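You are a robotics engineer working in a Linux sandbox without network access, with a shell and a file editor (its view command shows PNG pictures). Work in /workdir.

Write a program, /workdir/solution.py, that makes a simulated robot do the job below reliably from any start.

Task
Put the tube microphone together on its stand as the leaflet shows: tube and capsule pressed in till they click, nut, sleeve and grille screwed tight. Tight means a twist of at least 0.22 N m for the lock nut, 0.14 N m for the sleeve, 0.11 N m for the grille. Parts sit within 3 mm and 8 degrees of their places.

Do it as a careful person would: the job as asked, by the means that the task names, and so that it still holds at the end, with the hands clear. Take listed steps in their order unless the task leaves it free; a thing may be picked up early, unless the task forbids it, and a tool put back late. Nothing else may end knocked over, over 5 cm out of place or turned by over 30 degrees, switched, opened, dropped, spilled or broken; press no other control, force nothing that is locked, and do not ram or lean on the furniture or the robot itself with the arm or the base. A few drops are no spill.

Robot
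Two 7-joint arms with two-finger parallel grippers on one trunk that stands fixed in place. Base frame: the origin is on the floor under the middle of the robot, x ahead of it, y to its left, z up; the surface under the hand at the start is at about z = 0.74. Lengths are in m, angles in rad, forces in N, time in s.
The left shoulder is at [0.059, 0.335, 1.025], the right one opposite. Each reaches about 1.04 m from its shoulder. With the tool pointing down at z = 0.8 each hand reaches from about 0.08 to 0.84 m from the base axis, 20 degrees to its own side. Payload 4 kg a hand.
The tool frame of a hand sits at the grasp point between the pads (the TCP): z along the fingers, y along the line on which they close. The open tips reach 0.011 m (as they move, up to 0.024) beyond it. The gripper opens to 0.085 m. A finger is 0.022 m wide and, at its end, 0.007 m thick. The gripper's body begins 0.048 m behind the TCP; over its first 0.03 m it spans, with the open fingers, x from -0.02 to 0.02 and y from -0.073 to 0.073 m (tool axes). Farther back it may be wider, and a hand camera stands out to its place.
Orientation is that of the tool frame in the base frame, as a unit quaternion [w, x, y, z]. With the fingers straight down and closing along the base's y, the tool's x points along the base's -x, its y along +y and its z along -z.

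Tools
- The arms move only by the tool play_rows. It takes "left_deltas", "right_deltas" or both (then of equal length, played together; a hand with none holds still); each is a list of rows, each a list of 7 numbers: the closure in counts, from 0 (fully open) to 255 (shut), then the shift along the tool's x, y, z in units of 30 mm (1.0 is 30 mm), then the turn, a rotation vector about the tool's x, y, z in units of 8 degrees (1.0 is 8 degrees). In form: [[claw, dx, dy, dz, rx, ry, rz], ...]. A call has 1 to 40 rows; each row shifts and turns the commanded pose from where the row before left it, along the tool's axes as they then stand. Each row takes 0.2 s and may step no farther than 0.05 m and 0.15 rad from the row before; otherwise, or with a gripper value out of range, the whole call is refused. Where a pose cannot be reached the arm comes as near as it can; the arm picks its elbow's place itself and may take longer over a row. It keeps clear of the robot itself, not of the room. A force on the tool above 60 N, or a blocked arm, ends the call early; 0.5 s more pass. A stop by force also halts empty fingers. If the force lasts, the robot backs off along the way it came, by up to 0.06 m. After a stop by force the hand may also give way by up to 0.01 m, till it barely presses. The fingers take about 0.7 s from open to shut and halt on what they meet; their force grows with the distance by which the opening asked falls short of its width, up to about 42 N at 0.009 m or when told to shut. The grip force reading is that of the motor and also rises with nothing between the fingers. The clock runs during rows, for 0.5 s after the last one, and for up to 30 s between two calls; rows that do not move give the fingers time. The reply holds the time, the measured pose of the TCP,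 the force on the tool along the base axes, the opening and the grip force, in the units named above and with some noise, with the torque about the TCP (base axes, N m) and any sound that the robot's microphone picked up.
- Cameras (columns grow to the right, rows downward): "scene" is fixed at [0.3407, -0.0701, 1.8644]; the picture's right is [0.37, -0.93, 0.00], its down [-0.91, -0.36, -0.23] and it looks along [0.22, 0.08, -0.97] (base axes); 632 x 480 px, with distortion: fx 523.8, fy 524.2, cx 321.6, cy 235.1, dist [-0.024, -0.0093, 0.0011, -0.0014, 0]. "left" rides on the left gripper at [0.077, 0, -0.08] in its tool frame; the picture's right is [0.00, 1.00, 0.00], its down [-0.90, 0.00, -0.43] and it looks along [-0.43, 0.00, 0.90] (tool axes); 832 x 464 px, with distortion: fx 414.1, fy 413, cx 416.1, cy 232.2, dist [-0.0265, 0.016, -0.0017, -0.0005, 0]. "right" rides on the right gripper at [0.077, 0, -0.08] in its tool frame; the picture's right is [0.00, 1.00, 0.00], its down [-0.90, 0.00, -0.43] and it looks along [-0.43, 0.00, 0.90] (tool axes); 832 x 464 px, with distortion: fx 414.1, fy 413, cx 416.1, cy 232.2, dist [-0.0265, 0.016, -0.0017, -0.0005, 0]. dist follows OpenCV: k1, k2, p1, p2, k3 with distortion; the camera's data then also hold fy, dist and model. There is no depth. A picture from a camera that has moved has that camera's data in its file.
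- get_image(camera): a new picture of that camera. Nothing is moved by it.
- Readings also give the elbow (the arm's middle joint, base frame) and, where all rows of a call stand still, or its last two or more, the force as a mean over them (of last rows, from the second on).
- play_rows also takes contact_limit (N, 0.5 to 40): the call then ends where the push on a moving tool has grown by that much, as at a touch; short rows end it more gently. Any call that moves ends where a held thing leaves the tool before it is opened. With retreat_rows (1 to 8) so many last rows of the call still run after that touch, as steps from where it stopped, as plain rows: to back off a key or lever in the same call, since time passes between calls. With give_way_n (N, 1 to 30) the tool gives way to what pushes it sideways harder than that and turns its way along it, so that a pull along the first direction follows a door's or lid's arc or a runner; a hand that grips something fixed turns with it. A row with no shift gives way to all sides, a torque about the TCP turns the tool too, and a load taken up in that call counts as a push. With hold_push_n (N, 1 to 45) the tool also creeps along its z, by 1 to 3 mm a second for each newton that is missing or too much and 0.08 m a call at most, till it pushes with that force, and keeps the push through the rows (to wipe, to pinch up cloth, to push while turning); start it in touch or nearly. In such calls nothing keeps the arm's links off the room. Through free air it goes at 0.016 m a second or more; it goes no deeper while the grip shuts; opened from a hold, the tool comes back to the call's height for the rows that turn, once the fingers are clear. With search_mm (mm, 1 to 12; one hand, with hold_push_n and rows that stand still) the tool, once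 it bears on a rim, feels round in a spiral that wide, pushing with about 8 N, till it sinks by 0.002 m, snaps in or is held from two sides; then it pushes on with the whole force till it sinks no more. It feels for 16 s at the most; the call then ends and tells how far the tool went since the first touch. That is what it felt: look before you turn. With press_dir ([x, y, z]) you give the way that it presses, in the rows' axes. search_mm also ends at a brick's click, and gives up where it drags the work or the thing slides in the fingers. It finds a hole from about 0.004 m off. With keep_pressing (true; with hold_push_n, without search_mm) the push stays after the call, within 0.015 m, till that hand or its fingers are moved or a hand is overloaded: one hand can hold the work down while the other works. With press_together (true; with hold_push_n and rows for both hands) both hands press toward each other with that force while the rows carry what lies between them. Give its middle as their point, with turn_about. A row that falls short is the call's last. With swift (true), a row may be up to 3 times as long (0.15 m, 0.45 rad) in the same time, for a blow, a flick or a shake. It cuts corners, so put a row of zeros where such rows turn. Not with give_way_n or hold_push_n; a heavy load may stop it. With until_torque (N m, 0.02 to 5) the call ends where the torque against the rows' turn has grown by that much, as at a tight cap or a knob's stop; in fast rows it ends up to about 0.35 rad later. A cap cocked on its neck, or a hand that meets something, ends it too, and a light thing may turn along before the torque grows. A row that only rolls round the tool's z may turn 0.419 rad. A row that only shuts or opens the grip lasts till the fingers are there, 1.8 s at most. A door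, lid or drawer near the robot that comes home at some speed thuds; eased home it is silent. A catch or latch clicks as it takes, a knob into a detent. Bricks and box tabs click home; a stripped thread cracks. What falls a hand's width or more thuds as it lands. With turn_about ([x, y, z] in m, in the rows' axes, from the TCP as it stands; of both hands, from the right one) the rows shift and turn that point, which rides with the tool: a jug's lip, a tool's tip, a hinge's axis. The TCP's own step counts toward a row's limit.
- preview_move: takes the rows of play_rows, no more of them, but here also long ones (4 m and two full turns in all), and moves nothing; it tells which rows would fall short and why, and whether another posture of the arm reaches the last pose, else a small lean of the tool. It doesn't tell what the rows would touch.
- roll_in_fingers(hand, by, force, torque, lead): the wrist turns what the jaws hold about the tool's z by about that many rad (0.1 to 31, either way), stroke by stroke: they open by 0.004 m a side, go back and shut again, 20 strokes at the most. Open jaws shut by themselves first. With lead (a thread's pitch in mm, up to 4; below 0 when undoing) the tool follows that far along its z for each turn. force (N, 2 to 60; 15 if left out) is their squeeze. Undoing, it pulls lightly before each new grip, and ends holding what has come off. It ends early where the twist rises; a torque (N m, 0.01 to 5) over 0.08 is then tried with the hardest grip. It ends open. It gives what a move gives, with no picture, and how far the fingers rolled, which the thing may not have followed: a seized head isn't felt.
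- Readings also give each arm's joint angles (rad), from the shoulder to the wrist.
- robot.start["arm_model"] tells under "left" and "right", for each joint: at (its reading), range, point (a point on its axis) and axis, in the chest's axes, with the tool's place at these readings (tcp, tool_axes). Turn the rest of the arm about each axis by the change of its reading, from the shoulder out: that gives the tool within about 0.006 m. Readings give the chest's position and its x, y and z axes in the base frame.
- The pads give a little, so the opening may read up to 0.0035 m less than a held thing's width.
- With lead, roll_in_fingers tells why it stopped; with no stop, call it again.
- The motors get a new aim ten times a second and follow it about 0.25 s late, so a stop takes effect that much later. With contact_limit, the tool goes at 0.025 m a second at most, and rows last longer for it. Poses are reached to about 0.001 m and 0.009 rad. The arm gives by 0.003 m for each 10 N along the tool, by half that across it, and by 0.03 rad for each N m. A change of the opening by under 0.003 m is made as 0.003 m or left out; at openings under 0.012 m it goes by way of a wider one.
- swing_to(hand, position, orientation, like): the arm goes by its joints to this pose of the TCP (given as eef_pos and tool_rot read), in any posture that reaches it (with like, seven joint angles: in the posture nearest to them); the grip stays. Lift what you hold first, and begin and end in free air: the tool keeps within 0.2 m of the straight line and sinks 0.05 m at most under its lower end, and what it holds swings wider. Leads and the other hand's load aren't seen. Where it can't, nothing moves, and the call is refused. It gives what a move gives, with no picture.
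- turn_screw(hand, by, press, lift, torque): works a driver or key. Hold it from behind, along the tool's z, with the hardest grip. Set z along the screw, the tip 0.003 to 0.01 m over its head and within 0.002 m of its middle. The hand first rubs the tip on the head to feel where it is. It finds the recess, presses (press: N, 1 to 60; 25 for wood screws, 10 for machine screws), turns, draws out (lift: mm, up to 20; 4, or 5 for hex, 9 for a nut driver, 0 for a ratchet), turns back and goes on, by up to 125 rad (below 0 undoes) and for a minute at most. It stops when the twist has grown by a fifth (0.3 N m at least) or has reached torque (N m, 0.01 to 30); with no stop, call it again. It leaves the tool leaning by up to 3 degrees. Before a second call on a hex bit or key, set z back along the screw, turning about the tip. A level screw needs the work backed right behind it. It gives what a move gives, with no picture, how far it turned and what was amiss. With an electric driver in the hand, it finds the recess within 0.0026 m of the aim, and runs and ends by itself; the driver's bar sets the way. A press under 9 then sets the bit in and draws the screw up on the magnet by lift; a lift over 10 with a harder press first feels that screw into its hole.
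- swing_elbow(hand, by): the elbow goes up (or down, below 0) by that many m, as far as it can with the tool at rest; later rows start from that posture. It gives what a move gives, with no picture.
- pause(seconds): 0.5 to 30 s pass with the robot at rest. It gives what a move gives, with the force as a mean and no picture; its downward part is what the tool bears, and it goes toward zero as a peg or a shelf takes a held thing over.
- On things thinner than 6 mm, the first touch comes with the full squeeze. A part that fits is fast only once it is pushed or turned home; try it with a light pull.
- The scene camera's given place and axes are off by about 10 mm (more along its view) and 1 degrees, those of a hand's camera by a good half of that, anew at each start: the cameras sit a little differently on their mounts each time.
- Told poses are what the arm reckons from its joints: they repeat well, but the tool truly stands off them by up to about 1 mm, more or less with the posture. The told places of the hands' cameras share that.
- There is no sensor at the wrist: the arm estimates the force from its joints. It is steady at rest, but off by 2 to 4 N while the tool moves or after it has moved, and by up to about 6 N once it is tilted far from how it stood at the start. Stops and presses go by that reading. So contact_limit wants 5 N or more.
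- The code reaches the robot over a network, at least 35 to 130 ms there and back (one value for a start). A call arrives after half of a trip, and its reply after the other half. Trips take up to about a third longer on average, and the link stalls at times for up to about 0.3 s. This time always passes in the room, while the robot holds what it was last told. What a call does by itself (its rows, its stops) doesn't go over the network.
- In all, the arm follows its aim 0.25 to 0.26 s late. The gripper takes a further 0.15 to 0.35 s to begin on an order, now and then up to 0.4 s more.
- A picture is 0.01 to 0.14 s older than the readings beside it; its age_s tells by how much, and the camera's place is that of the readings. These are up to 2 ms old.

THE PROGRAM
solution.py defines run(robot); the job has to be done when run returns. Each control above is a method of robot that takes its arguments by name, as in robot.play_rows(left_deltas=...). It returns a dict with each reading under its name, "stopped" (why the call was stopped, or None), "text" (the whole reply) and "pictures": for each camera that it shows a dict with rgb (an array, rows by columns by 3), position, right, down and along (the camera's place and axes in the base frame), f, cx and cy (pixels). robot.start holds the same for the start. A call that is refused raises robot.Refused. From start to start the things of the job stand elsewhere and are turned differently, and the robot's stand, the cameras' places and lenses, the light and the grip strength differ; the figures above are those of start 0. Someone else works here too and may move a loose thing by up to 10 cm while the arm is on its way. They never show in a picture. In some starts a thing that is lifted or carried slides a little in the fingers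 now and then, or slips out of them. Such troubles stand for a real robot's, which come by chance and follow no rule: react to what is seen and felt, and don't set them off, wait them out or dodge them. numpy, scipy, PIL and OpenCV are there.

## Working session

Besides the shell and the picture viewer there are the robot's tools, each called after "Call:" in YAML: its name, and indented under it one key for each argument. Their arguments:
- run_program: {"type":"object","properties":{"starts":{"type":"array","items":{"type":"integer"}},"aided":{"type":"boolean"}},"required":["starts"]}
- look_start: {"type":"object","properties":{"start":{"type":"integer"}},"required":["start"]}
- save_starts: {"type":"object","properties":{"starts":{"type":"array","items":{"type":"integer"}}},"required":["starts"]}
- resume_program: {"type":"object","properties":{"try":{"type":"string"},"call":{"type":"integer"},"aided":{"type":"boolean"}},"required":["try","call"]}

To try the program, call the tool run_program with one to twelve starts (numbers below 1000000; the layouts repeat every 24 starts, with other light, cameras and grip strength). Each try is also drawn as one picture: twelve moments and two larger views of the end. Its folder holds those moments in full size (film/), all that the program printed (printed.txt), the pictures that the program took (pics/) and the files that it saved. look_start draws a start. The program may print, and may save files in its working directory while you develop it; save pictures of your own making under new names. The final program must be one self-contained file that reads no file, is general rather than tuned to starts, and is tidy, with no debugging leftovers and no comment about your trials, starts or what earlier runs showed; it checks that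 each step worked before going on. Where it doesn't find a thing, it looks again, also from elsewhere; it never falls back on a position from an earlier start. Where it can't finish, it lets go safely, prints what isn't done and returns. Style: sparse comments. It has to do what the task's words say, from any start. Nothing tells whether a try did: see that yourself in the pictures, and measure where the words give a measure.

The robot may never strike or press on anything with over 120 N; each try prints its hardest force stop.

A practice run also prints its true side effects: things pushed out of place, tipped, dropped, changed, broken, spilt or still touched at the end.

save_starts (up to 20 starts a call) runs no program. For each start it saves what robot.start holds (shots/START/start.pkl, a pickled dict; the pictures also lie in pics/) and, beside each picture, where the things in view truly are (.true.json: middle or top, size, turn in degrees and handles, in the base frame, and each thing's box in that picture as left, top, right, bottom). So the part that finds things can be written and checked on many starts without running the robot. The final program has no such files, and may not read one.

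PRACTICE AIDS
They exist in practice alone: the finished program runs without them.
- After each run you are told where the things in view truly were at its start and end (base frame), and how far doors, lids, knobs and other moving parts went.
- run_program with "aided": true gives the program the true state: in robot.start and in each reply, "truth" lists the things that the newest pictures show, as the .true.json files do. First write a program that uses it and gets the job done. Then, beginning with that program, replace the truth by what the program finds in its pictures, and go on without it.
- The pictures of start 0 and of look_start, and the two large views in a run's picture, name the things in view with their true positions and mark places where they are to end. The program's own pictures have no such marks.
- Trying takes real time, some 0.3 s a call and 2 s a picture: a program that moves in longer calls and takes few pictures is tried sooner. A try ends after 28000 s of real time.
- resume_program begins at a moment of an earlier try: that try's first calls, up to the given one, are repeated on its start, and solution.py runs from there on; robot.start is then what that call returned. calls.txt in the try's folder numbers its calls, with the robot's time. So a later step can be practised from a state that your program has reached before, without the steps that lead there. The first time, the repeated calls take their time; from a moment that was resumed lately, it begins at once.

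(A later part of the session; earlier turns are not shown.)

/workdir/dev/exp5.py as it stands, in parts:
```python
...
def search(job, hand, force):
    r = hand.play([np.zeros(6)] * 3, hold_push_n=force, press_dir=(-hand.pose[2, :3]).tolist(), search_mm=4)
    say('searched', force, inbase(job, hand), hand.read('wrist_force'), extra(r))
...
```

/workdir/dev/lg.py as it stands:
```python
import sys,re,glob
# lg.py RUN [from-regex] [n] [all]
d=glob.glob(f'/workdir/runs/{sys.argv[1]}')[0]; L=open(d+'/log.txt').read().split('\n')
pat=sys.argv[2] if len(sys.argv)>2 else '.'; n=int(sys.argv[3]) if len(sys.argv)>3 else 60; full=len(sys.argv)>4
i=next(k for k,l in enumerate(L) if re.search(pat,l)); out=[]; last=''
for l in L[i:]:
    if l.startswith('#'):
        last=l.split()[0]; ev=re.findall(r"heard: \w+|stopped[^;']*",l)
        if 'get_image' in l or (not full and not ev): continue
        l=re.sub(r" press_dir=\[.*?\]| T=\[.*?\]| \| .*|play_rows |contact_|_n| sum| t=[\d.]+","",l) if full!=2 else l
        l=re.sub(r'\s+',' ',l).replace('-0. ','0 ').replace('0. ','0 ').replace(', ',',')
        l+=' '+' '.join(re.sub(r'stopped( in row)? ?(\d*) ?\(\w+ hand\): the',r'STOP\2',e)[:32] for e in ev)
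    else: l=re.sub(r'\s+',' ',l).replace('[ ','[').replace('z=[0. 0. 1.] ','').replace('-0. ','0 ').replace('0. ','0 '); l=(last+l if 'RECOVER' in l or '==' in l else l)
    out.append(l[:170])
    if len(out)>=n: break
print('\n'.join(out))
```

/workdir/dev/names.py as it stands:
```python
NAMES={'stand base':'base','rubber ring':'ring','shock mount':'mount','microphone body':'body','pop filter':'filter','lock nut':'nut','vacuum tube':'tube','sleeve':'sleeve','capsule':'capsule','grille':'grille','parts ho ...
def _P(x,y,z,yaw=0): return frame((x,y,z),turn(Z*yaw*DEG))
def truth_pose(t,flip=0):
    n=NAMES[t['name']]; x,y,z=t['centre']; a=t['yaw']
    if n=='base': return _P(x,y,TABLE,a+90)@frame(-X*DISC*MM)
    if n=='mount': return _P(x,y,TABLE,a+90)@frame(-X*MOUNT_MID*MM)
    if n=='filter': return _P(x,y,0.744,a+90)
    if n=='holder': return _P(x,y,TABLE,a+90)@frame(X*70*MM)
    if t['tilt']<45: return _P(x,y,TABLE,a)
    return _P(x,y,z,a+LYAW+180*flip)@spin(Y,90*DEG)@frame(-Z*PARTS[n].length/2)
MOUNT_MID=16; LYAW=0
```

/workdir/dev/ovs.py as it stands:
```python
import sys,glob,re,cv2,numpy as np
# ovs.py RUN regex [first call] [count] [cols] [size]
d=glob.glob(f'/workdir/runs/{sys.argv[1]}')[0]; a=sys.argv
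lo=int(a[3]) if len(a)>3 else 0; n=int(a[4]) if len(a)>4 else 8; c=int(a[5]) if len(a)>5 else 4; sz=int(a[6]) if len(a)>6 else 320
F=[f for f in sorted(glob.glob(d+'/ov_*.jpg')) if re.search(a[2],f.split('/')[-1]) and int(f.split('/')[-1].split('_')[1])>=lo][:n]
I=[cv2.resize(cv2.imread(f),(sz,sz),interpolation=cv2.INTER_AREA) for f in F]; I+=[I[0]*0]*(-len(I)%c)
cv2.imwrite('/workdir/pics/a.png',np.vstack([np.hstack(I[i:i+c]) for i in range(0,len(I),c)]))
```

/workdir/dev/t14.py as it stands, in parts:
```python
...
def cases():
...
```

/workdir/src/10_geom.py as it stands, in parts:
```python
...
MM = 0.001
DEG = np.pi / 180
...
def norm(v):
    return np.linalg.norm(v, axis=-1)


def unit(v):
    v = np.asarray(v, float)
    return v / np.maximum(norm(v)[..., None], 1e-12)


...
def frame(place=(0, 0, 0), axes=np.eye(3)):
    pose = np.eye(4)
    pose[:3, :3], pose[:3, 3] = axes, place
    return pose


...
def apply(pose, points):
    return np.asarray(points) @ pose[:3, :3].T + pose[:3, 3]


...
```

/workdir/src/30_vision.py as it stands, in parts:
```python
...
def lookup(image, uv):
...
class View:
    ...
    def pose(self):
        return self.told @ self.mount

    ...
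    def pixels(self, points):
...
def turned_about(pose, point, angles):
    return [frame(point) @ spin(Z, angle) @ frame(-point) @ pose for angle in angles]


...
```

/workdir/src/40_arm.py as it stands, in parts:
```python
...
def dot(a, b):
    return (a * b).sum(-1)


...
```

```bash
cd /workdir && python3 dev/lg.py 022_start18 "#677 " 30 all; python3 dev/ovs.py 022_start18 "held_filter|base" 630 12 4 400; tail -5 runs/022_start18/printed.txt
```

```text
#677 3 rows claw 255 [0 0 0 0 0 0.] hold_push=9 search_mm=4 pos=[0.5593,0.163,0.8673] F=[-0.1,2.4,2.5] w=0.0124 g=42.3 stopped in row 3 (left hand): it stopped in row 3 (
#678 1 rows claw 177 [0 0 0 0 0 0.] pos=[0.5593,0.163,0.8673] F=[-0.5,2.6,2.2] w=0.0264 g=0.2 
#679 3 rows claw 177 [ 0 0 -1.67 0 0 0 ] limit=10 pos=[0.5695,0.2105,0.8792] F=[-0.3,1.9,0.7] w=0.0264 g=0.1 
 seated filter [0.6 -0.2 7.3] z=[0.001 -0.003 1. ] hx=0.3 sup 0.14 col 0.90 1 False
#680 RECOVER None
#681 1 rows claw 176 [0 0 0 0 0 0.] pos=[0.5695,0.2102,0.8795] F=[-0.3,1.8,0.5] w=0.0264 g=0.1 
#682 3 rows claw 176 [-0.01 0 -1.66 0 0 0 ] limit=15 pos=[0.5802,0.2583,0.8921] F=[-1.1,1.5,0.1] w=0.0264 g=0.1 
#683 swing_to left pos=[0.2684,0.5196,1.1008] F=[0.2,-1.4,-1.9] w=0.0264 g=0.0 

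tube: the left hand did not get to its place: stopped in row 3 (left hand): the force on the tool changed by as much as was asked; the commanded pose now lies on the row's line, as far along as the tool got; trying again
tube: it is not where it was; trying again
capsule: the left hand did not get to its place: stopped in row 3 (left hand): the force on the tool changed by as much as was asked; the commanded pose now lies on the row's line, as far along as the tool got; trying again
The microphone is assembled.
calls 683 real 1927s
```

View /workdir/pics/a.png

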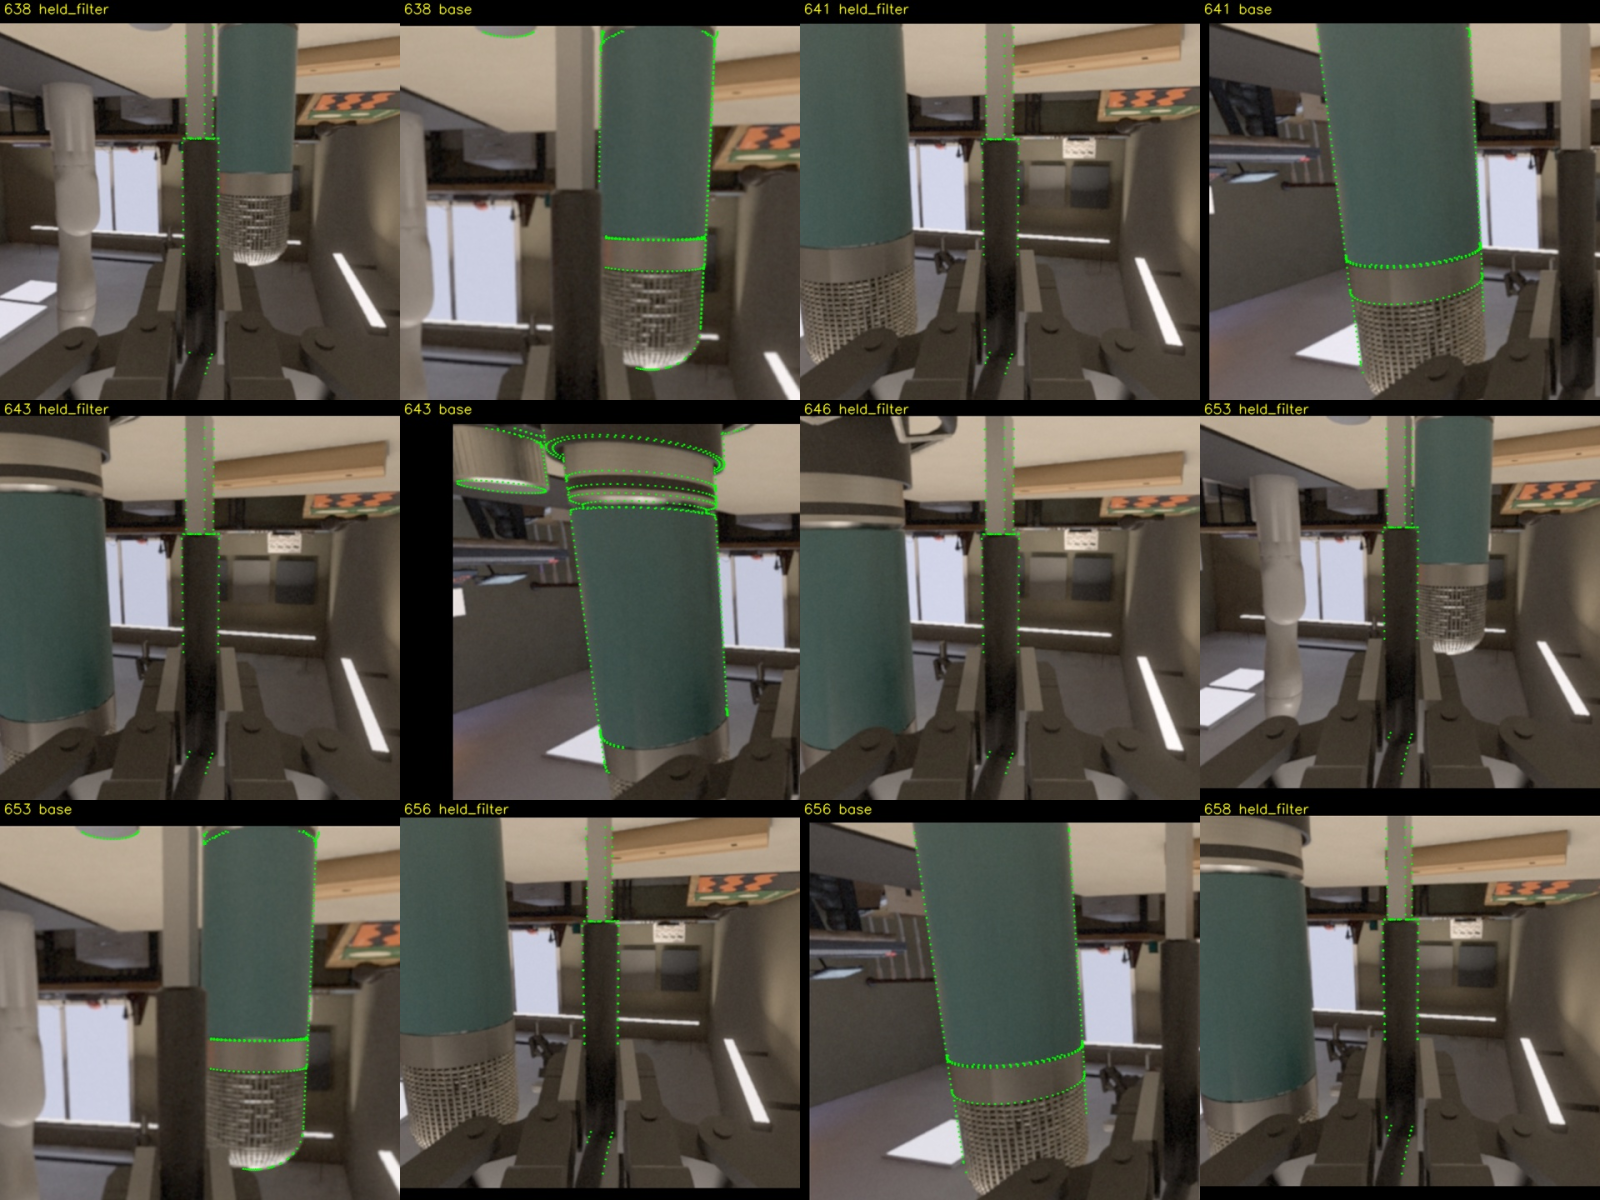

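```bash
cd /workdir && ls runs/022_start18/film; python3 -c "
from PIL import Image
im=Image.open('runs/022_start18/film.png'); print(im.size)
w,h=im.size
im.crop((0,int(h*0.55),w,h)).save('pics/a.png')"; grep -n -i "filter" runs/*/printed.txt | grep -i -E "truth|centre" | cut -c1-260 | tail -8; grep -E "#677 " runs/022_start18/log.txt | cut -c1-700
```

```text
00_0s.png
01_86s.png
02_140s.png
03_194s.png
04_275s.png
05_392s.png
06_630s.png
07_879s.png
08_1148s.png
09_1354s.png
10_1583s.png
11_1794s.png
(1280, 1000)
runs/015_start18/printed.txt:82:TRUTH stand base [0.482, 0.147, 0.768] yaw 90.0 tilt 0 ft [0.74, 0.796]; pop filter [0.557, 0.149, 0.865] yaw -90.0 tilt 2 ft [0.757, 0.973];
#677 play_rows 3 rows claw 255 sum [0. 0. 0. 0. 0. 0.] hold_push_n=9 press_dir=[0.968, -0.008, 0.251] search_mm=4 t=1782.9 pos=[0.5593, 0.163, 0.8673] F=[-0.1, 2.4, 2.5] T=[0.3, -0.13, 0.21] w=0.0124 g=42.3 | ['the left tool went since the first touch: [-0.0001, 0.0054, -0.0148]', 'stopped in row 3 (left hand): it sank and bears again, or is held from two sides; the commanded pose is now the measured one'] ['the left tool went since the first touch', 'stopped in row 3 (left hand)']
```

View /workdir/pics/a.png

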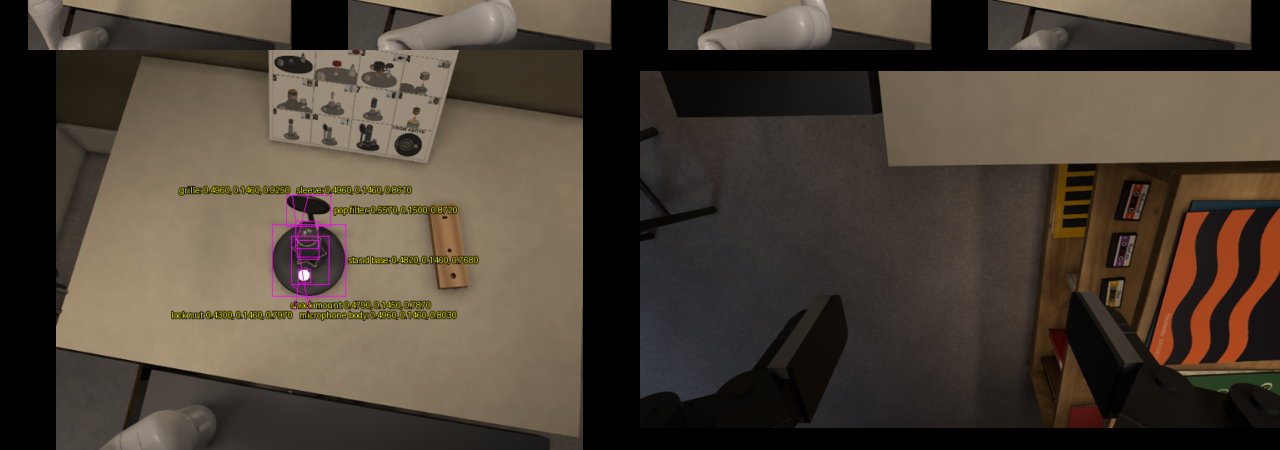

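```bash
cd /workdir && sed -n 55,90p runs/015_start18/printed.txt | cut -c1-330; grep -n "filter" dev/exp*.py | head -20
```

```text
checkpoint hover_grille at call 282
lowered [  0.1   0.6 157.7] z=[0.002 0.004 1.   ] hx=75.2 [0.4 2.6 1.4] ['stopped in row 26 (left hand): the force on the tool changed by as much as was asked; the ']
seen grille [  0.1   1.2 157.2] z=[0.004 0.012 1.   ] hx=0.0 0.52
TRUTH stand base [0.482, 0.147, 0.768] yaw 90.0 tilt 0 ft [0.74, 0.796]; grille [0.494, 0.147, 0.929] yaw 76.0 tilt 0 ft [0.9, 0.958];
checkpoint set_grille at call 289
checkpoint screw_grille at call 297
rolled 13.788 5 None 0.9436927022855047
TRUTH stand base [0.482, 0.147, 0.768] yaw 90.0 tilt 0 ft [0.74, 0.796]; microphone body [0.494, 0.147, 0.803] yaw 89.0 tilt 0 ft [0.78, 0.826]; grille [0.494, 0.147, 0.927] yaw 5.0 tilt 0 ft [0.898, 0.956];
rolled 12.566 5 None 0.9435927022855047
TRUTH stand base [0.482, 0.147, 0.768] yaw 90.0 tilt 0 ft [0.74, 0.796]; microphone body [0.494, 0.147, 0.803] yaw 141.0 tilt 0 ft [0.78, 0.826]; grille [0.494, 0.147, 0.925] yaw 5.0 tilt 0 ft [0.896, 0.954];
rolled 12.566 5 None 0.9434927022855047
TRUTH stand base [0.482, 0.147, 0.768] yaw 90.0 tilt 0 ft [0.74, 0.796]; microphone body [0.494, 0.147, 0.803] yaw 142.0 tilt 0 ft [0.78, 0.826]; grille [0.494, 0.147, 0.925] yaw 4.0 tilt 0 ft [0.896, 0.954];
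rolled 12.566 5 None 0.9453927022855048
TRUTH stand base [0.482, 0.147, 0.768] yaw 90.0 tilt 0 ft [0.74, 0.796]; microphone body [0.494, 0.147, 0.803] yaw 142.0 tilt 0 ft [0.78, 0.826]; grille [0.494, 0.147, 0.925] yaw 4.0 tilt 0 ft [0.896, 0.954];
rolled 12.566 5 None 0.9472927022855048
TRUTH stand base [0.482, 0.147, 0.768] yaw 90.0 tilt 0 ft [0.74, 0.796]; microphone body [0.494, 0.147, 0.803] yaw 143.0 tilt 0 ft [0.78, 0.826]; grille [0.494, 0.147, 0.925] yaw 4.0 tilt 0 ft [0.896, 0.954];
rolled 12.566 5 None 0.9488927022855048
TRUTH stand base [0.482, 0.147, 0.768] yaw 90.0 tilt 0 ft [0.74, 0.796]; microphone body [0.494, 0.148, 0.803] yaw 143.0 tilt 0 ft [0.78, 0.826]; grille [0.494, 0.148, 0.925] yaw 4.0 tilt 0 ft [0.896, 0.954];
seen grille [ -0.   -0.8 155.7] z=[0.007 0.009 1.   ] hx=0.0 0.33
TRUTH stand base [0.482, 0.147, 0.768] yaw 90.0 tilt 0 ft [0.74, 0.796]; grille [0.494, 0.148, 0.925] yaw 4.0 tilt 0 ft [0.896, 0.954];
== filter 0.89 left 75
gripped [-91.   -0.2  36.8] z=[ 0.966  0.002 -0.257] hx=-93.8 | seen [-89.3  -0.1  35.6] z=[ 0.966 -0.    -0.257] hx=-94.0 0.31
held [-89.1  -0.1  35.2] z=[ 0.967 -0.    -0.256] hx=-94.0 0.0128
checkpoint hover_filter at call 330
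lowered [-61.    0.   41.7] z=[-0.002 -0.004  1.   ] hx=-179.9 [0.4 2.5 0.4] ['stopped in row 4 (left hand): the force on the tool changed by as much as was asked; the c']
searched 9 [-61.9  -2.7  19.6] z=[-0.013 -0.022  1.   ] hx=-179.7 [0.3 1.8 1.2] ['the left tool went since the first touch: [0.0018, 0.0042, -0.0221]', 'stopped in row 3 (left hand): it sank and bears again, or is held from two sides; the comm']
seen filter [-60.8  -0.   15. ] z=[-0.009 -0.016  1.   ] hx=0.9 0.41
TRUTH stand base [0.482, 0.147, 0.768] yaw 90.0 tilt 0 ft [0.74, 0.796]; pop filter [0.557, 0.149, 0.865] yaw -90.0 tilt 2 ft [0.757, 0.973];
checkpoint set_filter at call 338
```

```bash
cd /workdir && cat dev/exp7.py | head -60; for r in 016 017 018 019 020; do echo == $r; cut -c1-200 runs/${r}_*/printed.txt | grep -v TRUTH | head -14; done
```

```text
STATIONS = {"left": [(0.42, 0.42), (0.64, 0.42), (0.62, 0.14)], "right": [(0.40, 0.08), (0.42, -0.22), (0.64, -0.2)]}
def run(robot):
    job = begin(robot); B = job.bench; out = []; T = {}
    slab = Solids.one(frame((0.7, 0.1, 0.85)), (0.4, 0.7, 0.11))
    job.obstacles = lambda hand: slab + ROOM + hand.other.solids() + hand.other.camera_solid()
    def snap(cam, blockers):
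        r = job.robot.get_image(camera=cam); p = dict(r['pictures'][cam]); p['rgb'] = cv2.imencode('.png', p['rgb'])[1]
        t = r['truth']; T.update({x['name']: x for x in (t if isinstance(t, list) else t['things'])})
        out.append((cam, p, blockers.rows))
    for hand in job.hands:
        for x, y in STATIONS[hand.side]:
            tool = frame((x, y, 1.04), DOWN); c, q = hand.rate(tool[None, None], ROOM)
            job.go(hand, tool, q[0]); snap(hand.side, hand.solids() + hand.other.solids() + hand.other.camera_solid())
    job.park(job.hands[1]); snap('scene', job.hands[0].solids() + job.hands[1].solids())
    pickle.dump((out, T), open('survey.pkl', 'wb'))
== 016
[ 0.208  0.545 -0.284  1.627  0.175  0.998  2.325] [-3.0543  3.0543] body (-33.0, 0.78) sleeve (85.0, 0.822) base (90.0, 0.74) rel 118.0
Traceback (most recent call last):
  File "solution.py", line 1265, in run
    play(rows(op, 6, (-1.25 - hand.posture[6]) / 6))
    ~~~~^^^^^^^^^^^^^^^^^^^^^^^^^^^^^^^^^^^^^^^^^^^^
  File "solution.py", line 1263, in play
    a = hand.call('play_rows', left_deltas=r, **k); say('   ', a['time'], a['left_eef_pos'], a['left_wrist_force'], a['left_wrist_torque'], round(hand.posture[6], 2), extra(a)); return a
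  File "solution.py", line 652, in call
    self.reading = self.other.reading = getattr(self.robot, control)(**arguments)
                                        ~~~~~~~~~~~~~~~~~~~~~~~~~~~~^^^^^^^^^^^^^
== 017
[ 0.208  0.545 -0.284  1.627  0.175  0.998  2.325] [-3.0543  3.0543] body (-33.0, 0.78) sleeve (85.0, 0.822) base (90.0, 0.74) rel 118.0
    545.9 [0.4949, 0.1482, 0.9055] [1.0, -0.9, -0.9] [0.07, 0.24, 0.02] 0.28 []
    555.8 [0.495, 0.1477, 0.906] [0.3, -1.8, -1.1] [0.19, 0.04, -0.02] 0.2 []
0 body (-34.0, 0.78) sleeve (-56.0, 0.821) base (90.0, 0.74) rel 338.0
    565.6 [0.4949, 0.1479, 0.9055] [0.7, -0.2, -2.4] [0.03, 0.14, 0.07] 0.13 []
1 body (-35.0, 0.78) sleeve (163.0, 0.821) base (90.0, 0.74) rel 198.0
    575.4 [0.4948, 0.1474, 0.9061] [-1.0, 0.0, -0.3] [-0.03, -0.12, -0.03] 0.08 []
2 body (-36.0, 0.78) sleeve (22.0, 0.82) base (90.0, 0.74) rel 58.0
    585.0 [0.4955, 0.1479, 0.9064] [-0.1, -1.9, -1.6] [0.26, 0.07, -0.02] 0.04 []
3 body (-37.0, 0.78) sleeve (-118.0, 0.82) base (90.0, 0.74) rel 279.0
    594.5 [0.4952, 0.1484, 0.9065] [-0.4, 0.1, -1.4] [0.0, -0.06, 0.09] 0.01 []
4 body (-38.0, 0.78) sleeve (101.0, 0.819) base (90.0, 0.74) rel 139.0
    604.3 [0.4947, 0.148, 0.906] [0.2, -1.3, -1.9] [0.12, 0.08, 0.02] -0.01 []
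5 body (-39.0, 0.78) sleeve (-40.0, 0.819) base (90.0, 0.74) rel 359.0
== 018
[ 0.333  0.525 -0.091  1.634  0.058  0.983 -0.093] [-3.0543  3.0543] body (35.0, 0.78) sleeve (166.0, 0.818) base (90.0, 0.74) rel 131.0
air 0.02
    677.0 [0.4952, 0.1482, 0.9061] [1.1, -0.4, -2.1] [0.04, 0.06, 0.12] 0.42 []
air 0.02
    677.9 [0.4952, 0.1476, 0.9059] [-0.4, 0.0, -0.2] [-0.01, -0.09, 0.03] 0.41 ['stopped in row 2 (left hand): the torque grew by the amount asked; the']
air 0.04
    678.9 [0.495, 0.1476, 0.9059] [-0.2, -0.9, -1.7] [0.14, -0.03, 0.01] 0.44 ['stopped in row 3 (left hand): the torque grew by the amount asked; the']
air 0.04
    681.9 [0.4954, 0.1472, 0.9065] [0.8, -1.3, -0.1] [0.17, 0.15, -0.02] -0.08 []
air 0.07
    683.2 [0.4955, 0.1489, 0.906] [-0.1, -0.5, -0.4] [-0.01, 0.03, 0.08] 0.03 ['stopped in row 4 (left hand): the torque grew by the amount asked; the']
air 0.07
    686.0 [0.4953, 0.1486, 0.9065] [1.1, -1.7, -1.3] [0.23, 0.19, -0.04] -0.24 ['stopped in row 8 (left hand): the torque grew by the amount asked; the']
air 0.1
== 019
== 020
```

```bash
cd /workdir && python3 dev/lg.py 022_start18 "== nut" 62 | cut -c1-150
```

```text
 == nut real 284s
 plan nut 0.7 left (0, 0) direct open 52 0s
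 hunt nut [493.2 519.6 740.3] z=[0 0 1.] hx=-0.0 sup 0.37 col 0.95
 spot nut [493.2 519.6 740.3] hx=-0.0 moved [-0.1 0.2 0.3] 0.0 sup 0.36 col 0.95 [np.float64(0.36), np.float64(0.31)]
 plan nut 0.7 left (0, 0) direct open 52 0s
 spot nut [493.3 519.6 740.6] hx=-0.0 moved [0 0 0.3] 0.0 sup 0.39 col 0.95 [np.float64(0.39)]
 held nut slid [0.6 -0.1 -1.7] turned [0 0 0.] sup [0.53 0.47]
 base moved [-0.1 0.4 -0.1] 0.18 sup [0.44 0.48] 
 held nut slid [-0.3 0 0.4] turned [0 0 -0.] sup [0.41 0.33]
 base moved [-0.2 -0.1 0.1] 0.01 sup [0.41 0.44] 
 held nut slid [0.1 0 -0.1] turned [0 0 -0.] sup [0.34 0.27]
 base moved [0 0 -0.] -0.0 sup [0.4 0.43] 
#156 12 rows claw 207 [0 0 0.57 0 0 0 ] limit=6 pos=[0.4295,0.1465,0.8232] F=[0.5,-0.4,0.6] w=0.0276 g=42.4 STOP3 force on the tool changed  stopped i
 lowered nut 8.4
 seated nut [-0.4 0.1 8.8] z=[-0.001 0.001 1. ] hx=-0.0 sup 0.27 col 0.93 1 False
 base moved [-0.2 -0.2 -0.2] -0.36 sup [0.39 0.43] 
#167 38 rows claw 135 [ 0 0 0 0 0 -0.] hold_push=5.8 until_torque=0.16 pos=[0.429,0.1463,0.8155] F=[-1.1,-1.3,0.7] w=0.028 g=42.5 STOP11 torque grew b
 stroke 0 [39.27 0.15 5.8 0.16] -> 0.61 True
 stroke 0 [3.14 0.05 8. 0.29] -> 1.35 False
 stroke 0 [3.14 0.05 8. 0.29] -> 1.35 False
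 stroke 0 [3.14 0.05 8. 0.29] -> 1.35 False
 stroke 0 [3.14 0.05 8. 0.29] -> 1.35 False
 stroke 0 [3.14 0.05 8. 0.29] -> 1.35 False
#181 38 rows claw 135 [ 0 0 0 0 0 -0.] hold_push=5.8 until_torque=0.16 pos=[0.429,0.1468,0.8151] F=[0.7,-1.1,-0.8] w=0.0276 g=42.2 STOP9 torque grew b
 stroke 0 [19.63 0.15 5.8 0.16] -> 0.26 True
 stroke 0 [3.14 0.05 12. 0.29] -> 1.35 False
 stroke 0 [3.14 0.05 12. 0.29] -> 1.35 False
 stroke 0 [3.14 0.05 12. 0.29] -> 1.35 False
 stroke 0 [3.14 0.05 12. 0.29] -> 1.35 False
 stroke 0 [3.14 0.05 12. 0.29] -> 1.35 False
 stroke 0 [19.63 0.15 5.8 0.16] -> 3.3 False
#197 38 rows claw 135 [ 0 0 0 0 0 -0.] hold_push=5.8 until_torque=0.16 pos=[0.4296,0.1468,0.8158] F=[0.0,-1.5,-0.1] w=0.0276 g=41.1 STOP14 torque grew
 stroke 0 [16.33 0.15 5.8 0.16] -> 0.9 True
 stroke 0 [3.14 0.05 16. 0.29] -> 1.35 False
 stroke 0 [3.14 0.05 16. 0.29] -> 1.35 False
 stroke 0 [3.14 0.05 16. 0.29] -> 1.35 False
 stroke 0 [3.14 0.05 16. 0.29] -> 1.35 False
 stroke 0 [3.14 0.05 16. 0.29] -> 1.35 False
#211 RECOVER it does not get tight
#213 == nut real 591s
 base moved [0.2 -0.1 0.4] 0.18 sup [0.25 0.28] 
 seated nut [-0.3 0.2 2.6] z=[-0.002 0 1. ] hx=0.0 sup 0.37 col 0.97 2 False
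 base moved [0 -0.1 -0.1] 0.15 sup [0.38 0.42] 
#225 38 rows claw 135 [ 0 0 0 0 0 -0.] hold_push=5.8 until_torque=0.16 pos=[0.4294,0.1459,0.8159] F=[0.9,-0.3,-0.3] w=0.0276 g=43.3 STOP9 torque grew 
 stroke 0 [39.27 0.15 5.8 0.16] -> 0.22 True
 stroke 0 [3.14 0.05 8. 0.29] -> 1.35 False
 stroke 0 [3.14 0.05 8. 0.29] -> 1.35 False
 stroke 0 [3.14 0.05 8. 0.29] -> 1.35 False
 stroke 0 [3.14 0.05 8. 0.29] -> 1.35 False
 stroke 0 [3.14 0.05 8. 0.29] -> 1.35 False
 stroke 0 [19.63 0.15 5.8 0.16] -> 3.3 False
#241 38 rows claw 135 [ 0 0 0 0 0 -0.] hold_push=5.8 until_torque=0.16 pos=[0.4292,0.1459,0.8156] F=[0.0,0.7,-0.3] w=0.0276 g=42.7 STOP23 torque grew 
 stroke 0 [16.33 0.15 5.8 0.16] -> 2.34 True
#245 38 rows claw 135 [0 0 0 0 0 0.] hold_push=12 until_torque=0.29 pos=[0.4294,0.1462,0.8154] F=[0.2,-1.2,-0.9] w=0.0276 g=42.9 STOP8 torque grew by 
 stroke 0 [3.14 0.05 12. 0.29] -> 0.01 True
#248 38 rows claw 135 [0 0 0 0 0 0.] hold_push=12 until_torque=0.29 pos=[0.4295,0.1462,0.8152] F=[-1.3,-1.7,-1.2] w=0.0276 g=42.8 STOP8 torque grew by
 stroke 0 [3.14 0.05 12. 0.29] -> -0.0 True
 seated nut [-0.2 -0.4 1.3] z=[0 -0.001 1. ] hx=-0.0 sup 0.34 col 0.95 1 False
#252 == body real 732s
 plan body 1.3 left (-20, 0) direct open 70 1s
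 hunt body [722.3 466.5 740 ] z=[0 0 1.] hx=0.0 sup 0.40 col 0.92
 spot body [722.3 466.5 740 ] z=[0 0 1.] hx=0.0 moved [-0.2 0.1 0 ] 0.0 sup 0.40 col 0.92 [np.float64(0.4), np.float64(0.34)]
```

```bash
cd /workdir && for n in 167 181 241 245 248 461 479 490 498 593 601 609 617 620; do grep -E "^#($((n-1))|$n|$((n+1))) " runs/022_start18/log.txt | sed -E 's/.* t=([0-9.]+) pos=\[[^,]*,[^,]*, ([0-9.]+)\] F=(\[.*\]) T=(\[.*\]) w=([0-9.]+) g=([0-9.]+).*/t\1 z\2 T\4/' | tr '\n' '|'; echo " #$n"; done; grep -E "^#(245) " runs/022_start18/log.txt | cut -c150-900;  grep -E "^#(45[6-9]|460) " runs/022_start18/log.txt | cut -c1-260; tail -12 runs/018*/printed.txt | cut -c1-220
```

```text
t348.3 z0.8155 T[0.21, 0.0, -0.03]|t352.6 z0.8155 T[0.27, -0.1, 0.11]|t353.7 z0.8155 T[0.24, -0.09, 0.13]| #167
t415.5 z0.815 T[0.14, -0.07, -0.13]|t419.0 z0.8151 T[0.17, 0.21, 0.0]|t420.1 z0.8153 T[0.12, 0.14, 0.03]| #181
t669.3 z0.816 T[0.07, 0.02, 0.13]|t675.6 z0.8156 T[0.11, -0.14, 0.07]|t676.8 z0.8156 T[0.06, -0.1, -0.02]| #241
t679.8 z0.8156 T[0.29, 0.07, 0.01]|t682.9 z0.8154 T[0.14, 0.13, -0.06]|t684.0 z0.8154 T[0.19, -0.03, 0.05]| #245
t684.8 z0.8155 T[0.15, 0.07, 0.05]|t687.9 z0.8152 T[0.21, -0.05, -0.02]|t689.2 z0.8152 T[0.24, -0.25, 0.03]| #248
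t1205.8 z0.9007 T[0.18, -0.1, -0.1]|t1209.7 z0.9007 T[0.14, 0.23, -0.05]|t1210.9 z0.9006 T[0.2, 0.11, -0.04]| #461
t1287.0 z0.9002 T[0.14, -0.01, 0.02]|t1294.5 z0.8996 T[0.25, -0.02, 0.06]|t1295.7 z0.8996 T[0.25, -0.05, 0.06]| #479
t1339.3 z0.9005 T[0.03, -0.11, -0.03]|t1349.7 z0.8937 T[0.23, -0.02, 0.0]|t1350.8 z0.8937 T[0.12, -0.18, 0.0]| #490
t1356.4 z0.9 T[0.23, -0.12, 0.05]|t1360.6 z0.8939 T[0.11, 0.09, 0.0]|t1361.8 z0.893 T[0.18, 0.03, 0.0]| #498
t1539.8 z0.939 T[0.32, -0.34, 0.0]|t1554.5 z0.9382 T[0.19, -0.11, 0.16]|t1555.7 z0.9381 T[0.17, -0.15, 0.16]| #593
t1584.0 z0.9386 T[0.38, -0.25, 0.02]|t1591.5 z0.9383 T[0.15, -0.14, 0.13]|t1592.6 z0.9383 T[0.16, -0.21, 0.13]| #601
t1620.4 z0.9384 T[0.16, -0.07, -0.03]|t1625.8 z0.9385 T[0.31, -0.15, 0.14]|t1627.0 z0.9385 T[0.26, -0.22, 0.13]| #609
t1657.2 z0.9385 T[0.18, -0.12, 0.05]|t1660.4 z0.9366 T[0.02, -0.15, 0.12]|t1661.6 z0.9354 T[0.03, -0.16, 0.14]| #617
t1662.4 z0.9383 T[0.14, -0.07, 0.01]|t1665.9 z0.9374 T[0.21, -0.04, 0.04]|t1667.1 z0.9375 T[0.2, -0.28, 0.08]| #620
54] F=[0.2, -1.2, -0.9] T=[0.14, 0.13, -0.06] w=0.0276 g=42.9 | ['stopped in row 8 (left hand): the torque grew by the amount asked; the commanded pose is now the measured one'] ['stopped in row 8 (left hand)']
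#456 get_image left
#457 play_rows 6 rows claw 81 sum [-0.06 -0.03  1.68 -0.    0.    0.63] contact_limit=8 t=1186.5 pos=[0.495, 0.1467, 0.9] F=[1.0, -1.5, 1.3] T=[0.24, 0.12, 0.1] w=0.0576 g=0.0
#458 play_rows 1 rows claw 81 sum [0. 0. 0. 0. 0. 0.] contact_limit=10 t=1187.3 pos=[0.4949, 0.1465, 0.9005] F=[1.3, -1.5, 1.3] T=[0.24, 0.16, 0.1] w=0.0576 g=0.2
#459 play_rows 35 rows claw 81 sum [0. 0. 0. 0. 0. 0.] hold_push_n=13.0 press_dir=[-0.0, 0.0, 1.0] until_torque=0.16 t=1205.1 pos=[0.494, 0.1461, 0.9008] F=[0.4, -0.6, -0.9] T=[0.14, -0.12, -0.1] w=0.058 g=0.0
#460 play_rows 1 rows claw 81 sum [0. 0. 0. 0. 0. 0.] contact_limit=10 t=1205.8 pos=[0.4941, 0.146, 0.9007] F=[0.4, -0.8, -1.0] T=[0.18, -0.1, -0.1] w=0.058 g=0.0
    759.7 [0.4957, 0.147, 0.9059] [-0.8, -0.6, -1.7] [0.05, 0.11, -0.03] -0.05 ['stopped in row 11 (left hand): the torque grew by the amount asked; th']
F 20 0.25 body (2.0, 0.78) sleeve (120.0, 0.818) base (90.0, 0.74) rel 118.0
    766.6 [0.497, 0.1469, 0.9001] [-1.5, 0.0, -1.2] [-0.03, -0.01, 0.07] -0.09 ['stopped in row 10 (left hand): the torque grew by the amount asked; th']
F 25 0.2 body (1.0, 0.78) sleeve (119.0, 0.818) base (90.0, 0.74) rel 118.0
    774.0 [0.4968, 0.1469, 0.9001] [-0.9, -1.0, 1.8] [0.24, 0.05, 0.07] -0.1 ['stopped in row 10 (left hand): the torque grew by the amount asked; th']
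F 25 0.25 body (1.0, 0.78) sleeve (118.0, 0.818) base (90.0, 0.74) rel 117.0
    780.7 [0.4969, 0.1466, 0.9011] [-0.9, 0.2, -0.5] [0.07, 0.08, 0.06] -0.08 ['stopped in row 10 (left hand): the torque grew by the amount asked; th']
F 25 0.3 body (-1.0, 0.78) sleeve (117.0, 0.818) base (90.0, 0.74) rel 118.0
    787.3 [0.4973, 0.1463, 0.9011] [-0.9, -0.8, -0.7] [0.09, 0.2, 0.07] -0.07 ['stopped in row 11 (left hand): the torque grew by the amount asked; th']
F 30 0.3 body (-1.0, 0.78) sleeve (117.0, 0.818) base (90.0, 0.74) rel 118.0
    797.6 [0.4977, 0.1448, 0.88] [-2.1, -1.3, 24.5] [-0.03, 0.4, 0.1] 0.4 []
F 30 0.4 body (-24.0, 0.78) sleeve (94.0, 0.818) base (90.0, 0.74) rel 118.0
```

```bash
cd /workdir && grep -n -B1 "roll_in" runs/01[0-5]*/calls.txt | cut -c1-200 | head -30; python3 - <<'E'
import re
L=[l for l in open('/workdir/runs/022_start18/log.txt') if l.startswith('#')]
import collections
tot=collections.Counter(); cnt=collections.Counter(); last=0
for l in L:
    m=re.search(r' t=([\d.]+)',l)
    if not m: continue
    t=float(m.group(1)); k=l.split()[1]
    if k=='play_rows': k+=' stroke' if 'until_torque' in l else ' search' if 'search' in l else ' limit'+re.search(r'contact_limit=(\d+)',l).group(1) if 'contact_limit' in l else ' grip'
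    tot[k]+=t-last; cnt[k]+=1; last=t
for k in tot: print(k,cnt[k],round(tot[k]),round(tot[k]/cnt[k],1))
E
head -3 runs/022_start18/calls.txt | cut -c1-200
```

```text
runs/010_start18/calls.txt-103-103 156.2 s play_rows
runs/010_start18/calls.txt:104:104 222.7 s roll_in_fingers
--
runs/010_start18/calls.txt-106-106 223.9 s play_rows
runs/010_start18/calls.txt:107:107 284.6 s roll_in_fingers
--
runs/010_start18/calls.txt-109-109 285.9 s play_rows
runs/010_start18/calls.txt:110:110 340.3 s roll_in_fingers
--
runs/012_start18/calls.txt-99-99 179.7 s pause
runs/012_start18/calls.txt:100:100 244.4 s roll_in_fingers
runs/012_start18/calls.txt-101-101 244.5 s get_image
runs/012_start18/calls.txt:102:102 304.0 s roll_in_fingers
runs/012_start18/calls.txt-103-103 304.1 s get_image
runs/012_start18/calls.txt:104:104 357.2 s roll_in_fingers
--
runs/013_start18/calls.txt-99-99 179.7 s pause
runs/013_start18/calls.txt:100:100 244.4 s roll_in_fingers
runs/013_start18/calls.txt-101-101 244.5 s get_image
runs/013_start18/calls.txt:102:102 304.0 s roll_in_fingers
runs/013_start18/calls.txt-103-103 304.1 s get_image
runs/013_start18/calls.txt:104:104 357.2 s roll_in_fingers
--
runs/014_start18/calls.txt-99-99 179.7 s pause
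runs/014_start18/calls.txt:100:100 244.4 s roll_in_fingers
runs/014_start18/calls.txt-101-101 244.5 s get_image
runs/014_start18/calls.txt:102:102 304.0 s roll_in_fingers
runs/014_start18/calls.txt-103-103 304.1 s get_image
runs/014_start18/calls.txt:104:104 357.2 s roll_in_fingers
--
swing_to 164 624 3.8
pause 21 26 1.2
play_rows grip 91 135 1.5
play_rows limit10 148 215 1.5
play_rows limit8 20 50 2.5
play_rows limit15 13 34 2.6
play_rows limit30 11 28 2.6
play_rows limit6 14 54 3.8
play_rows stroke 54 553 10.2
play_rows limit9 4 7 1.8
play_rows search 4 60 15.1
play_rows limit25 2 8 3.8
1 3.5 s swing_to
2 18.4 s swing_to
3 20.0 s swing_to
```

```bash
cd /workdir/dev && python3 t14.py && cat sv.py
```

```text
from common import *
exec(open('/workdir/dev/names.py').read())
def load_survey(s):
    d=glob.glob(f'/workdir/runs/0[12][90]_start{s}')[0]
    out,T=pickle.load(open(d+'/survey.pkl','rb'))
    V=[]
    for cam,p,b in out:
        p=dict(p); p['rgb']=cv2.imdecode(p['rgb'],1); v=View(p,blockers=Solids(b)); v.cam=cam; v.raw=p['rgb']; v.tool=v.told@inv(CAMERA); V.append(v)
    return V,T
if __name__=='__main__':
    V,T=load_survey(sys.argv[1]); print(list(T), T['sleeve'])
    mont([v.raw for v in V[:6]],2,'/workdir/pics/a.png',1)
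```

View /workdir/pics/a.png

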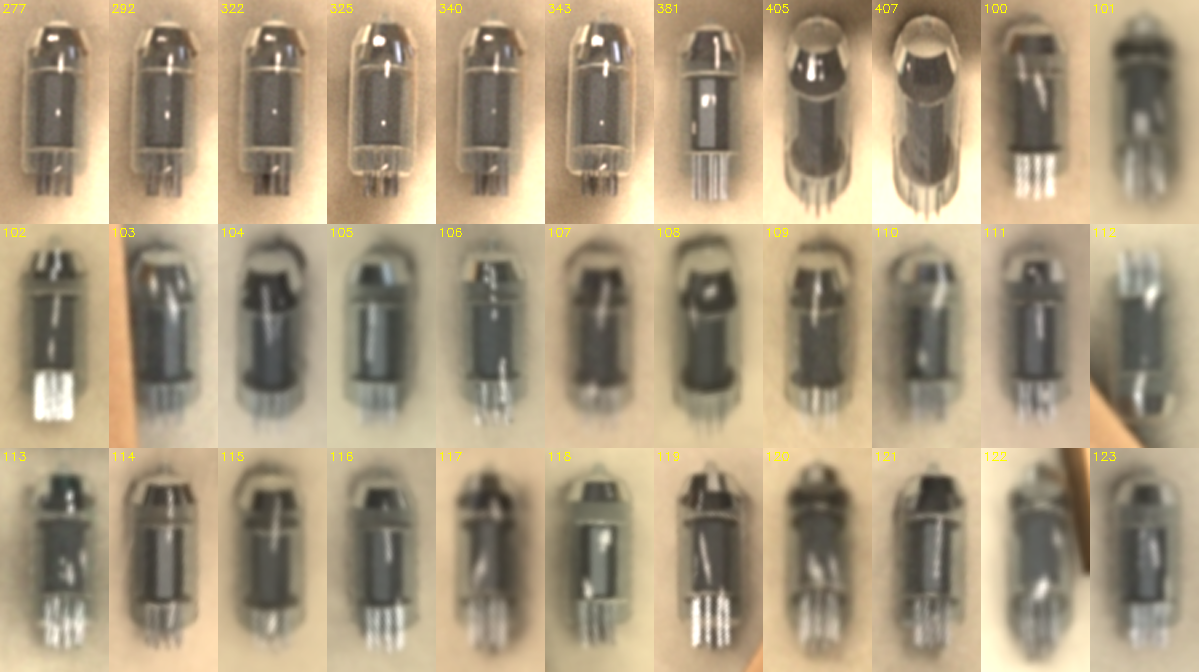

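```bash
cd /workdir/dev && cat > t15.py <<'E'
from t14 import *
def strip(v,p):
    axis=p[:3,2]; mid=apply(p,Z*.0266); side=unit(np.cross(axis,v.pose[:3,3]-mid))
    z,y=np.meshgrid(np.arange(-27,27.1,.5)*MM,np.arange(-9,9.1,.5)*MM,indexing='ij')
    return np.log(lookup(v.rgb,v.pixels(mid+z[...,None]*axis+y[...,None]*side)).mean(2)+4),z/MM,y/MM
def feats(v,p):
    g,z,y=strip(v,p); gz,gy=np.gradient(g); out=[]
    for s in (1,-1):
        zone=(z*s>15)&(z*s<25); core=zone&(abs(y)<4.6)
        dark=np.percentile(g[zone&(abs(y)<6)],30)
        wide=np.percentile(g[(z*s>14)&(z*s<21)&(abs(y)>5.4)&(abs(y)<8)],30)
        an=np.log(np.median(abs(gz[zone&(abs(y)<6)]))+.002)-np.log(np.median(abs(gy[core]))+.002)
        an2=np.log(np.mean(abs(gz[zone]))+.002)-np.log(np.mean(abs(gy[zone]))+.002)
        out.append([-dark,-wide,an,an2])
    return np.subtract(*out)
if __name__=='__main__':
  C=cases(); F=[]
  for n,v,p in C:
    if n==112: p=turned_about(p,apply(p,Z*.0266),[np.pi])[0]
    f=np.array([feats(v,p@frame((0,dy*MM,dz*MM))) for dz,dy in ((0,0),(2,0),(-2,0),(0,1),(0,-1))]); F.append(f)
    print(n,f[0].round(2),f.min(0).round(2), (f@[2,2,0,1]).min().round(2))
E
python3 t15.py
```

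```text
277 [0.08 0.   0.29 0.16] [ 0.07 -0.    0.09 -0.01] 0.3
292 [0.18 0.07 0.36 0.  ] [ 0.15  0.07  0.19 -0.05] 0.46
322 [-0.02  0.05  0.8   0.26] [-0.03  0.03  0.63  0.17] 0.28
325 [ 0.1   0.02  0.25 -0.2 ] [ 0.06 -0.03 -0.04 -0.36] -0.08
340 [ 0.04  0.06  0.15 -0.03] [ 0.04  0.06  0.15 -0.06] 0.16
343 [ 0.02  0.01 -0.02 -0.22] [ 0.01 -0.04 -0.16 -0.37] -0.28
381 [0.5  0.24 1.16 0.47] [0.48 0.16 1.04 0.46] 1.93
405 [ 0.04  0.23  0.56 -0.08] [-0.07 -0.08  0.32 -0.14] -0.18
407 [-0.08  0.14  1.31  0.49] [-0.2  -0.12  1.19  0.33] 0.0
100 [0.83 0.42 1.34 0.96] [0.78 0.29 0.69 0.42] 2.84
101 [0.6  0.46 2.49 1.24] [0.54 0.36 2.35 1.02] 3.13
102 [1.04 0.43 0.48 0.61] [0.96 0.35 0.21 0.37] 3.19
103 [0.2  0.09 0.84 0.15] [ 0.13  0.05 -0.28 -0.21] 0.46
104 [ 0.56  0.53  0.49 -0.43] [-0.2  -0.04 -0.2  -0.48] -0.52
105 [0.42 0.17 0.69 0.17] [ 0.15  0.02  0.19 -0.38] -0.03
106 [0.42 0.27 0.59 0.11] [ 0.36  0.21  0.1  -0.26] 1.31
107 [ 0.64  0.37  0.34 -0.46] [ 0.46  0.03 -0.56 -0.56] 0.82
108 [ 0.45  0.37  0.26 -0.53] [-0.21 -0.21  0.11 -0.54] -1.07
109 [ 0.54  0.32  0.36 -0.28] [ 0.16 -0.07  0.24 -0.3 ] 0.17
110 [ 0.2   0.03 -0.35  0.07] [ 0.13 -0.04 -0.91 -0.41] -0.13
111 [ 0.49  0.19 -0.11  0.19] [ 0.36 -0.19 -0.33 -0.09] 0.3
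112 [ 0.46  0.44 -0.33 -0.23] [ 0.39  0.41 -0.72 -0.49] 1.35
113 [0.74 0.15 0.67 0.2 ] [0.68 0.04 0.15 0.11] 1.62
114 [0.46 0.25 0.4  0.1 ] [ 0.43  0.11 -0.58 -0.48] 1.15
115 [ 0.66  0.41  0.47 -0.07] [ 0.53  0.27 -0.   -0.24] 1.35
116 [0.72 0.02 1.64 0.95] [ 0.6  -0.17  1.11  0.49] 1.34
117 [0.77 0.29 0.67 0.65] [0.72 0.16 0.21 0.44] 2.2
118 [0.35 0.24 1.64 0.61] [0.32 0.09 1.31 0.42] 1.48
119 [0.89 0.57 1.6  1.23] [0.82 0.39 0.92 0.91] 3.75
120 [0.77 0.66 1.52 0.79] [0.72 0.58 1.5  0.68] 3.37
121 [0.76 0.22 0.74 0.3 ] [0.72 0.22 0.51 0.17] 2.08
122 [0.17 0.28 1.29 0.53] [0.02 0.2  1.09 0.51] 0.98
123 [ 0.6  -0.02 -0.06  0.18] [ 0.57 -0.17 -0.2  -0.17] 0.82
```

```bash
cd /workdir/dev && cat > t15.py <<'E'
from t14 import *
def strip(v,p):
    axis=p[:3,2]; mid=apply(p,Z*.0266); side=unit(np.cross(axis,v.pose[:3,3]-mid))
    z,y=np.meshgrid(np.arange(-27,27.1,.5)*MM,np.arange(-12,12.1,.5)*MM,indexing='ij')
    return np.log(lookup(v.rgb,v.pixels(mid+z[...,None]*axis+y[...,None]*side)).mean(2)+4),z/MM,y/MM
def feats(v,p):
    g,z,y=strip(v,p); gz,gy=np.gradient(g); out=[]; lap=abs(np.gradient(gy,axis=1))+abs(np.gradient(gz,axis=0))
    for s in (1,-1):
        d=z*s
        dark=np.percentile(g[(d>15)&(d<25)&(abs(y)<6)],30)
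        fl=(d>19.4)&(d<25)&(abs(y)>7)&(abs(y)<10.6)
        fl2=(d>20.4)&(d<25)&(abs(y)>7.4)&(abs(y)<10.6)
        out.append([-dark,np.log(np.hypot(gz,gy)[fl].mean()),np.log(lap[fl].mean()),np.log(lap[fl2].mean())])
    return np.subtract(*out)
if __name__=='__main__':
  C=cases(); F=[]
  for n,v,p in C:
    if n==112: p=turned_about(p,apply(p,Z*.0266),[np.pi])[0]
    f=np.array([feats(v,p@frame((0,dy*MM,dz*MM))) for dz,dy in ((0,0),(1.5,0),(-1.5,0),(0,.7),(0,-.7))]); F.append(f)
    w=v.pose[:3,3]-apply(p,Z*.0266)
    print(n,round(np.arcsin(dot(unit(w),p[:3,2]))/DEG),round(norm(w),2),f[0].round(2),f.min(0).round(2), (f@[2,0,1,0]).min().round(2))
E
python3 t15.py
```

```text
277 -7 0.2 [0.08 0.96 1.38 1.4 ] [0.07 0.53 0.91 1.04] 1.05
292 -7 0.2 [0.18 1.02 1.42 1.44] [0.17 0.59 0.94 0.94] 1.28
322 -7 0.2 [-0.02  1.09  1.58  1.44] [-0.02  0.67  0.94  1.01] 0.93
325 -13 0.17 [0.1  0.78 0.99 1.22] [0.06 0.4  0.48 0.72] 0.78
340 -7 0.2 [0.04 0.93 1.74 1.74] [0.04 0.55 1.11 1.23] 1.21
343 -13 0.17 [0.02 0.84 1.03 1.28] [0.   0.47 0.48 0.78] 0.59
381 -6 0.2 [0.5  0.52 1.53 1.56] [0.47 0.24 1.32 1.33] 2.31
405 39 0.21 [ 0.04 -0.65 -0.53 -0.51] [-0.04 -0.67 -0.7  -0.7 ] -0.78
407 45 0.17 [-0.08 -0.05  0.25  0.25] [-0.18 -0.1   0.15  0.13] -0.13
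100 11 0.39 [0.83 0.91 0.84 0.88] [0.8  0.42 0.54 0.54] 2.16
101 -26 0.42 [0.6  1.24 0.67 0.62] [ 0.56  0.81  0.07 -0.08] 1.18
102 -6 0.37 [1.04 1.12 0.43 0.35] [0.98 0.63 0.05 0.05] 2.11
103 18 0.39 [0.2  0.01 0.7  0.76] [ 0.15 -0.19  0.43  0.43] 0.74
104 27 0.43 [0.56 0.81 1.08 1.24] [0.07 0.63 0.88 1.01] 1.02
105 11 0.41 [0.42 0.62 1.11 1.19] [0.25 0.3  0.7  0.66] 1.2
106 12 0.38 [0.42 0.38 1.18 1.37] [ 0.37 -0.2   0.5   0.62] 1.24
107 21 0.4 [0.64 0.14 0.95 1.04] [0.52 0.03 0.6  0.75] 1.65
108 31 0.43 [ 0.45 -0.05  0.34  0.45] [ 0.04 -0.05 -0.05  0.04] 0.03
109 23 0.41 [0.54 0.31 0.87 0.91] [0.27 0.1  0.35 0.51] 0.89
110 11 0.39 [0.2  1.18 1.44 1.42] [0.16 1.   1.22 1.25] 1.53
111 11 0.38 [0.49 0.32 0.99 1.04] [ 0.4  -0.03  0.54  0.56] 1.33
112 8 0.38 [0.46 0.71 0.67 0.67] [0.41 0.59 0.27 0.29] 1.09
113 -14 0.39 [0.74 0.73 0.53 0.59] [0.69 0.57 0.37 0.34] 1.83
114 12 0.39 [0.46 1.05 1.61 1.73] [0.44 0.59 0.92 1.06] 1.8
115 19 0.41 [0.66 0.3  0.93 1.  ] [0.58 0.02 0.43 0.51] 1.6
116 11 0.39 [0.72 0.21 0.16 0.27] [ 0.64 -0.1  -0.24 -0.23] 1.04
117 -19 0.42 [0.77 0.67 0.6  0.45] [0.73 0.49 0.11 0.04] 1.57
118 2 0.39 [0.35 0.48 1.04 1.11] [0.32 0.24 0.4  0.52] 1.04
119 -14 0.38 [0.89 0.8  0.63 0.44] [ 0.84  0.28  0.01 -0.05] 1.82
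120 -27 0.4 [0.77 1.17 0.53 0.58] [ 0.75  0.74  0.08 -0.01] 1.57
121 -14 0.4 [0.76 1.24 1.18 1.23] [0.74 1.04 0.76 0.79] 2.26
122 -32 0.44 [0.17 0.35 0.61 0.69] [0.04 0.14 0.21 0.24] 0.3
123 4 0.4 [0.6  0.12 0.68 0.7 ] [0.58 0.04 0.36 0.4 ] 1.52
```

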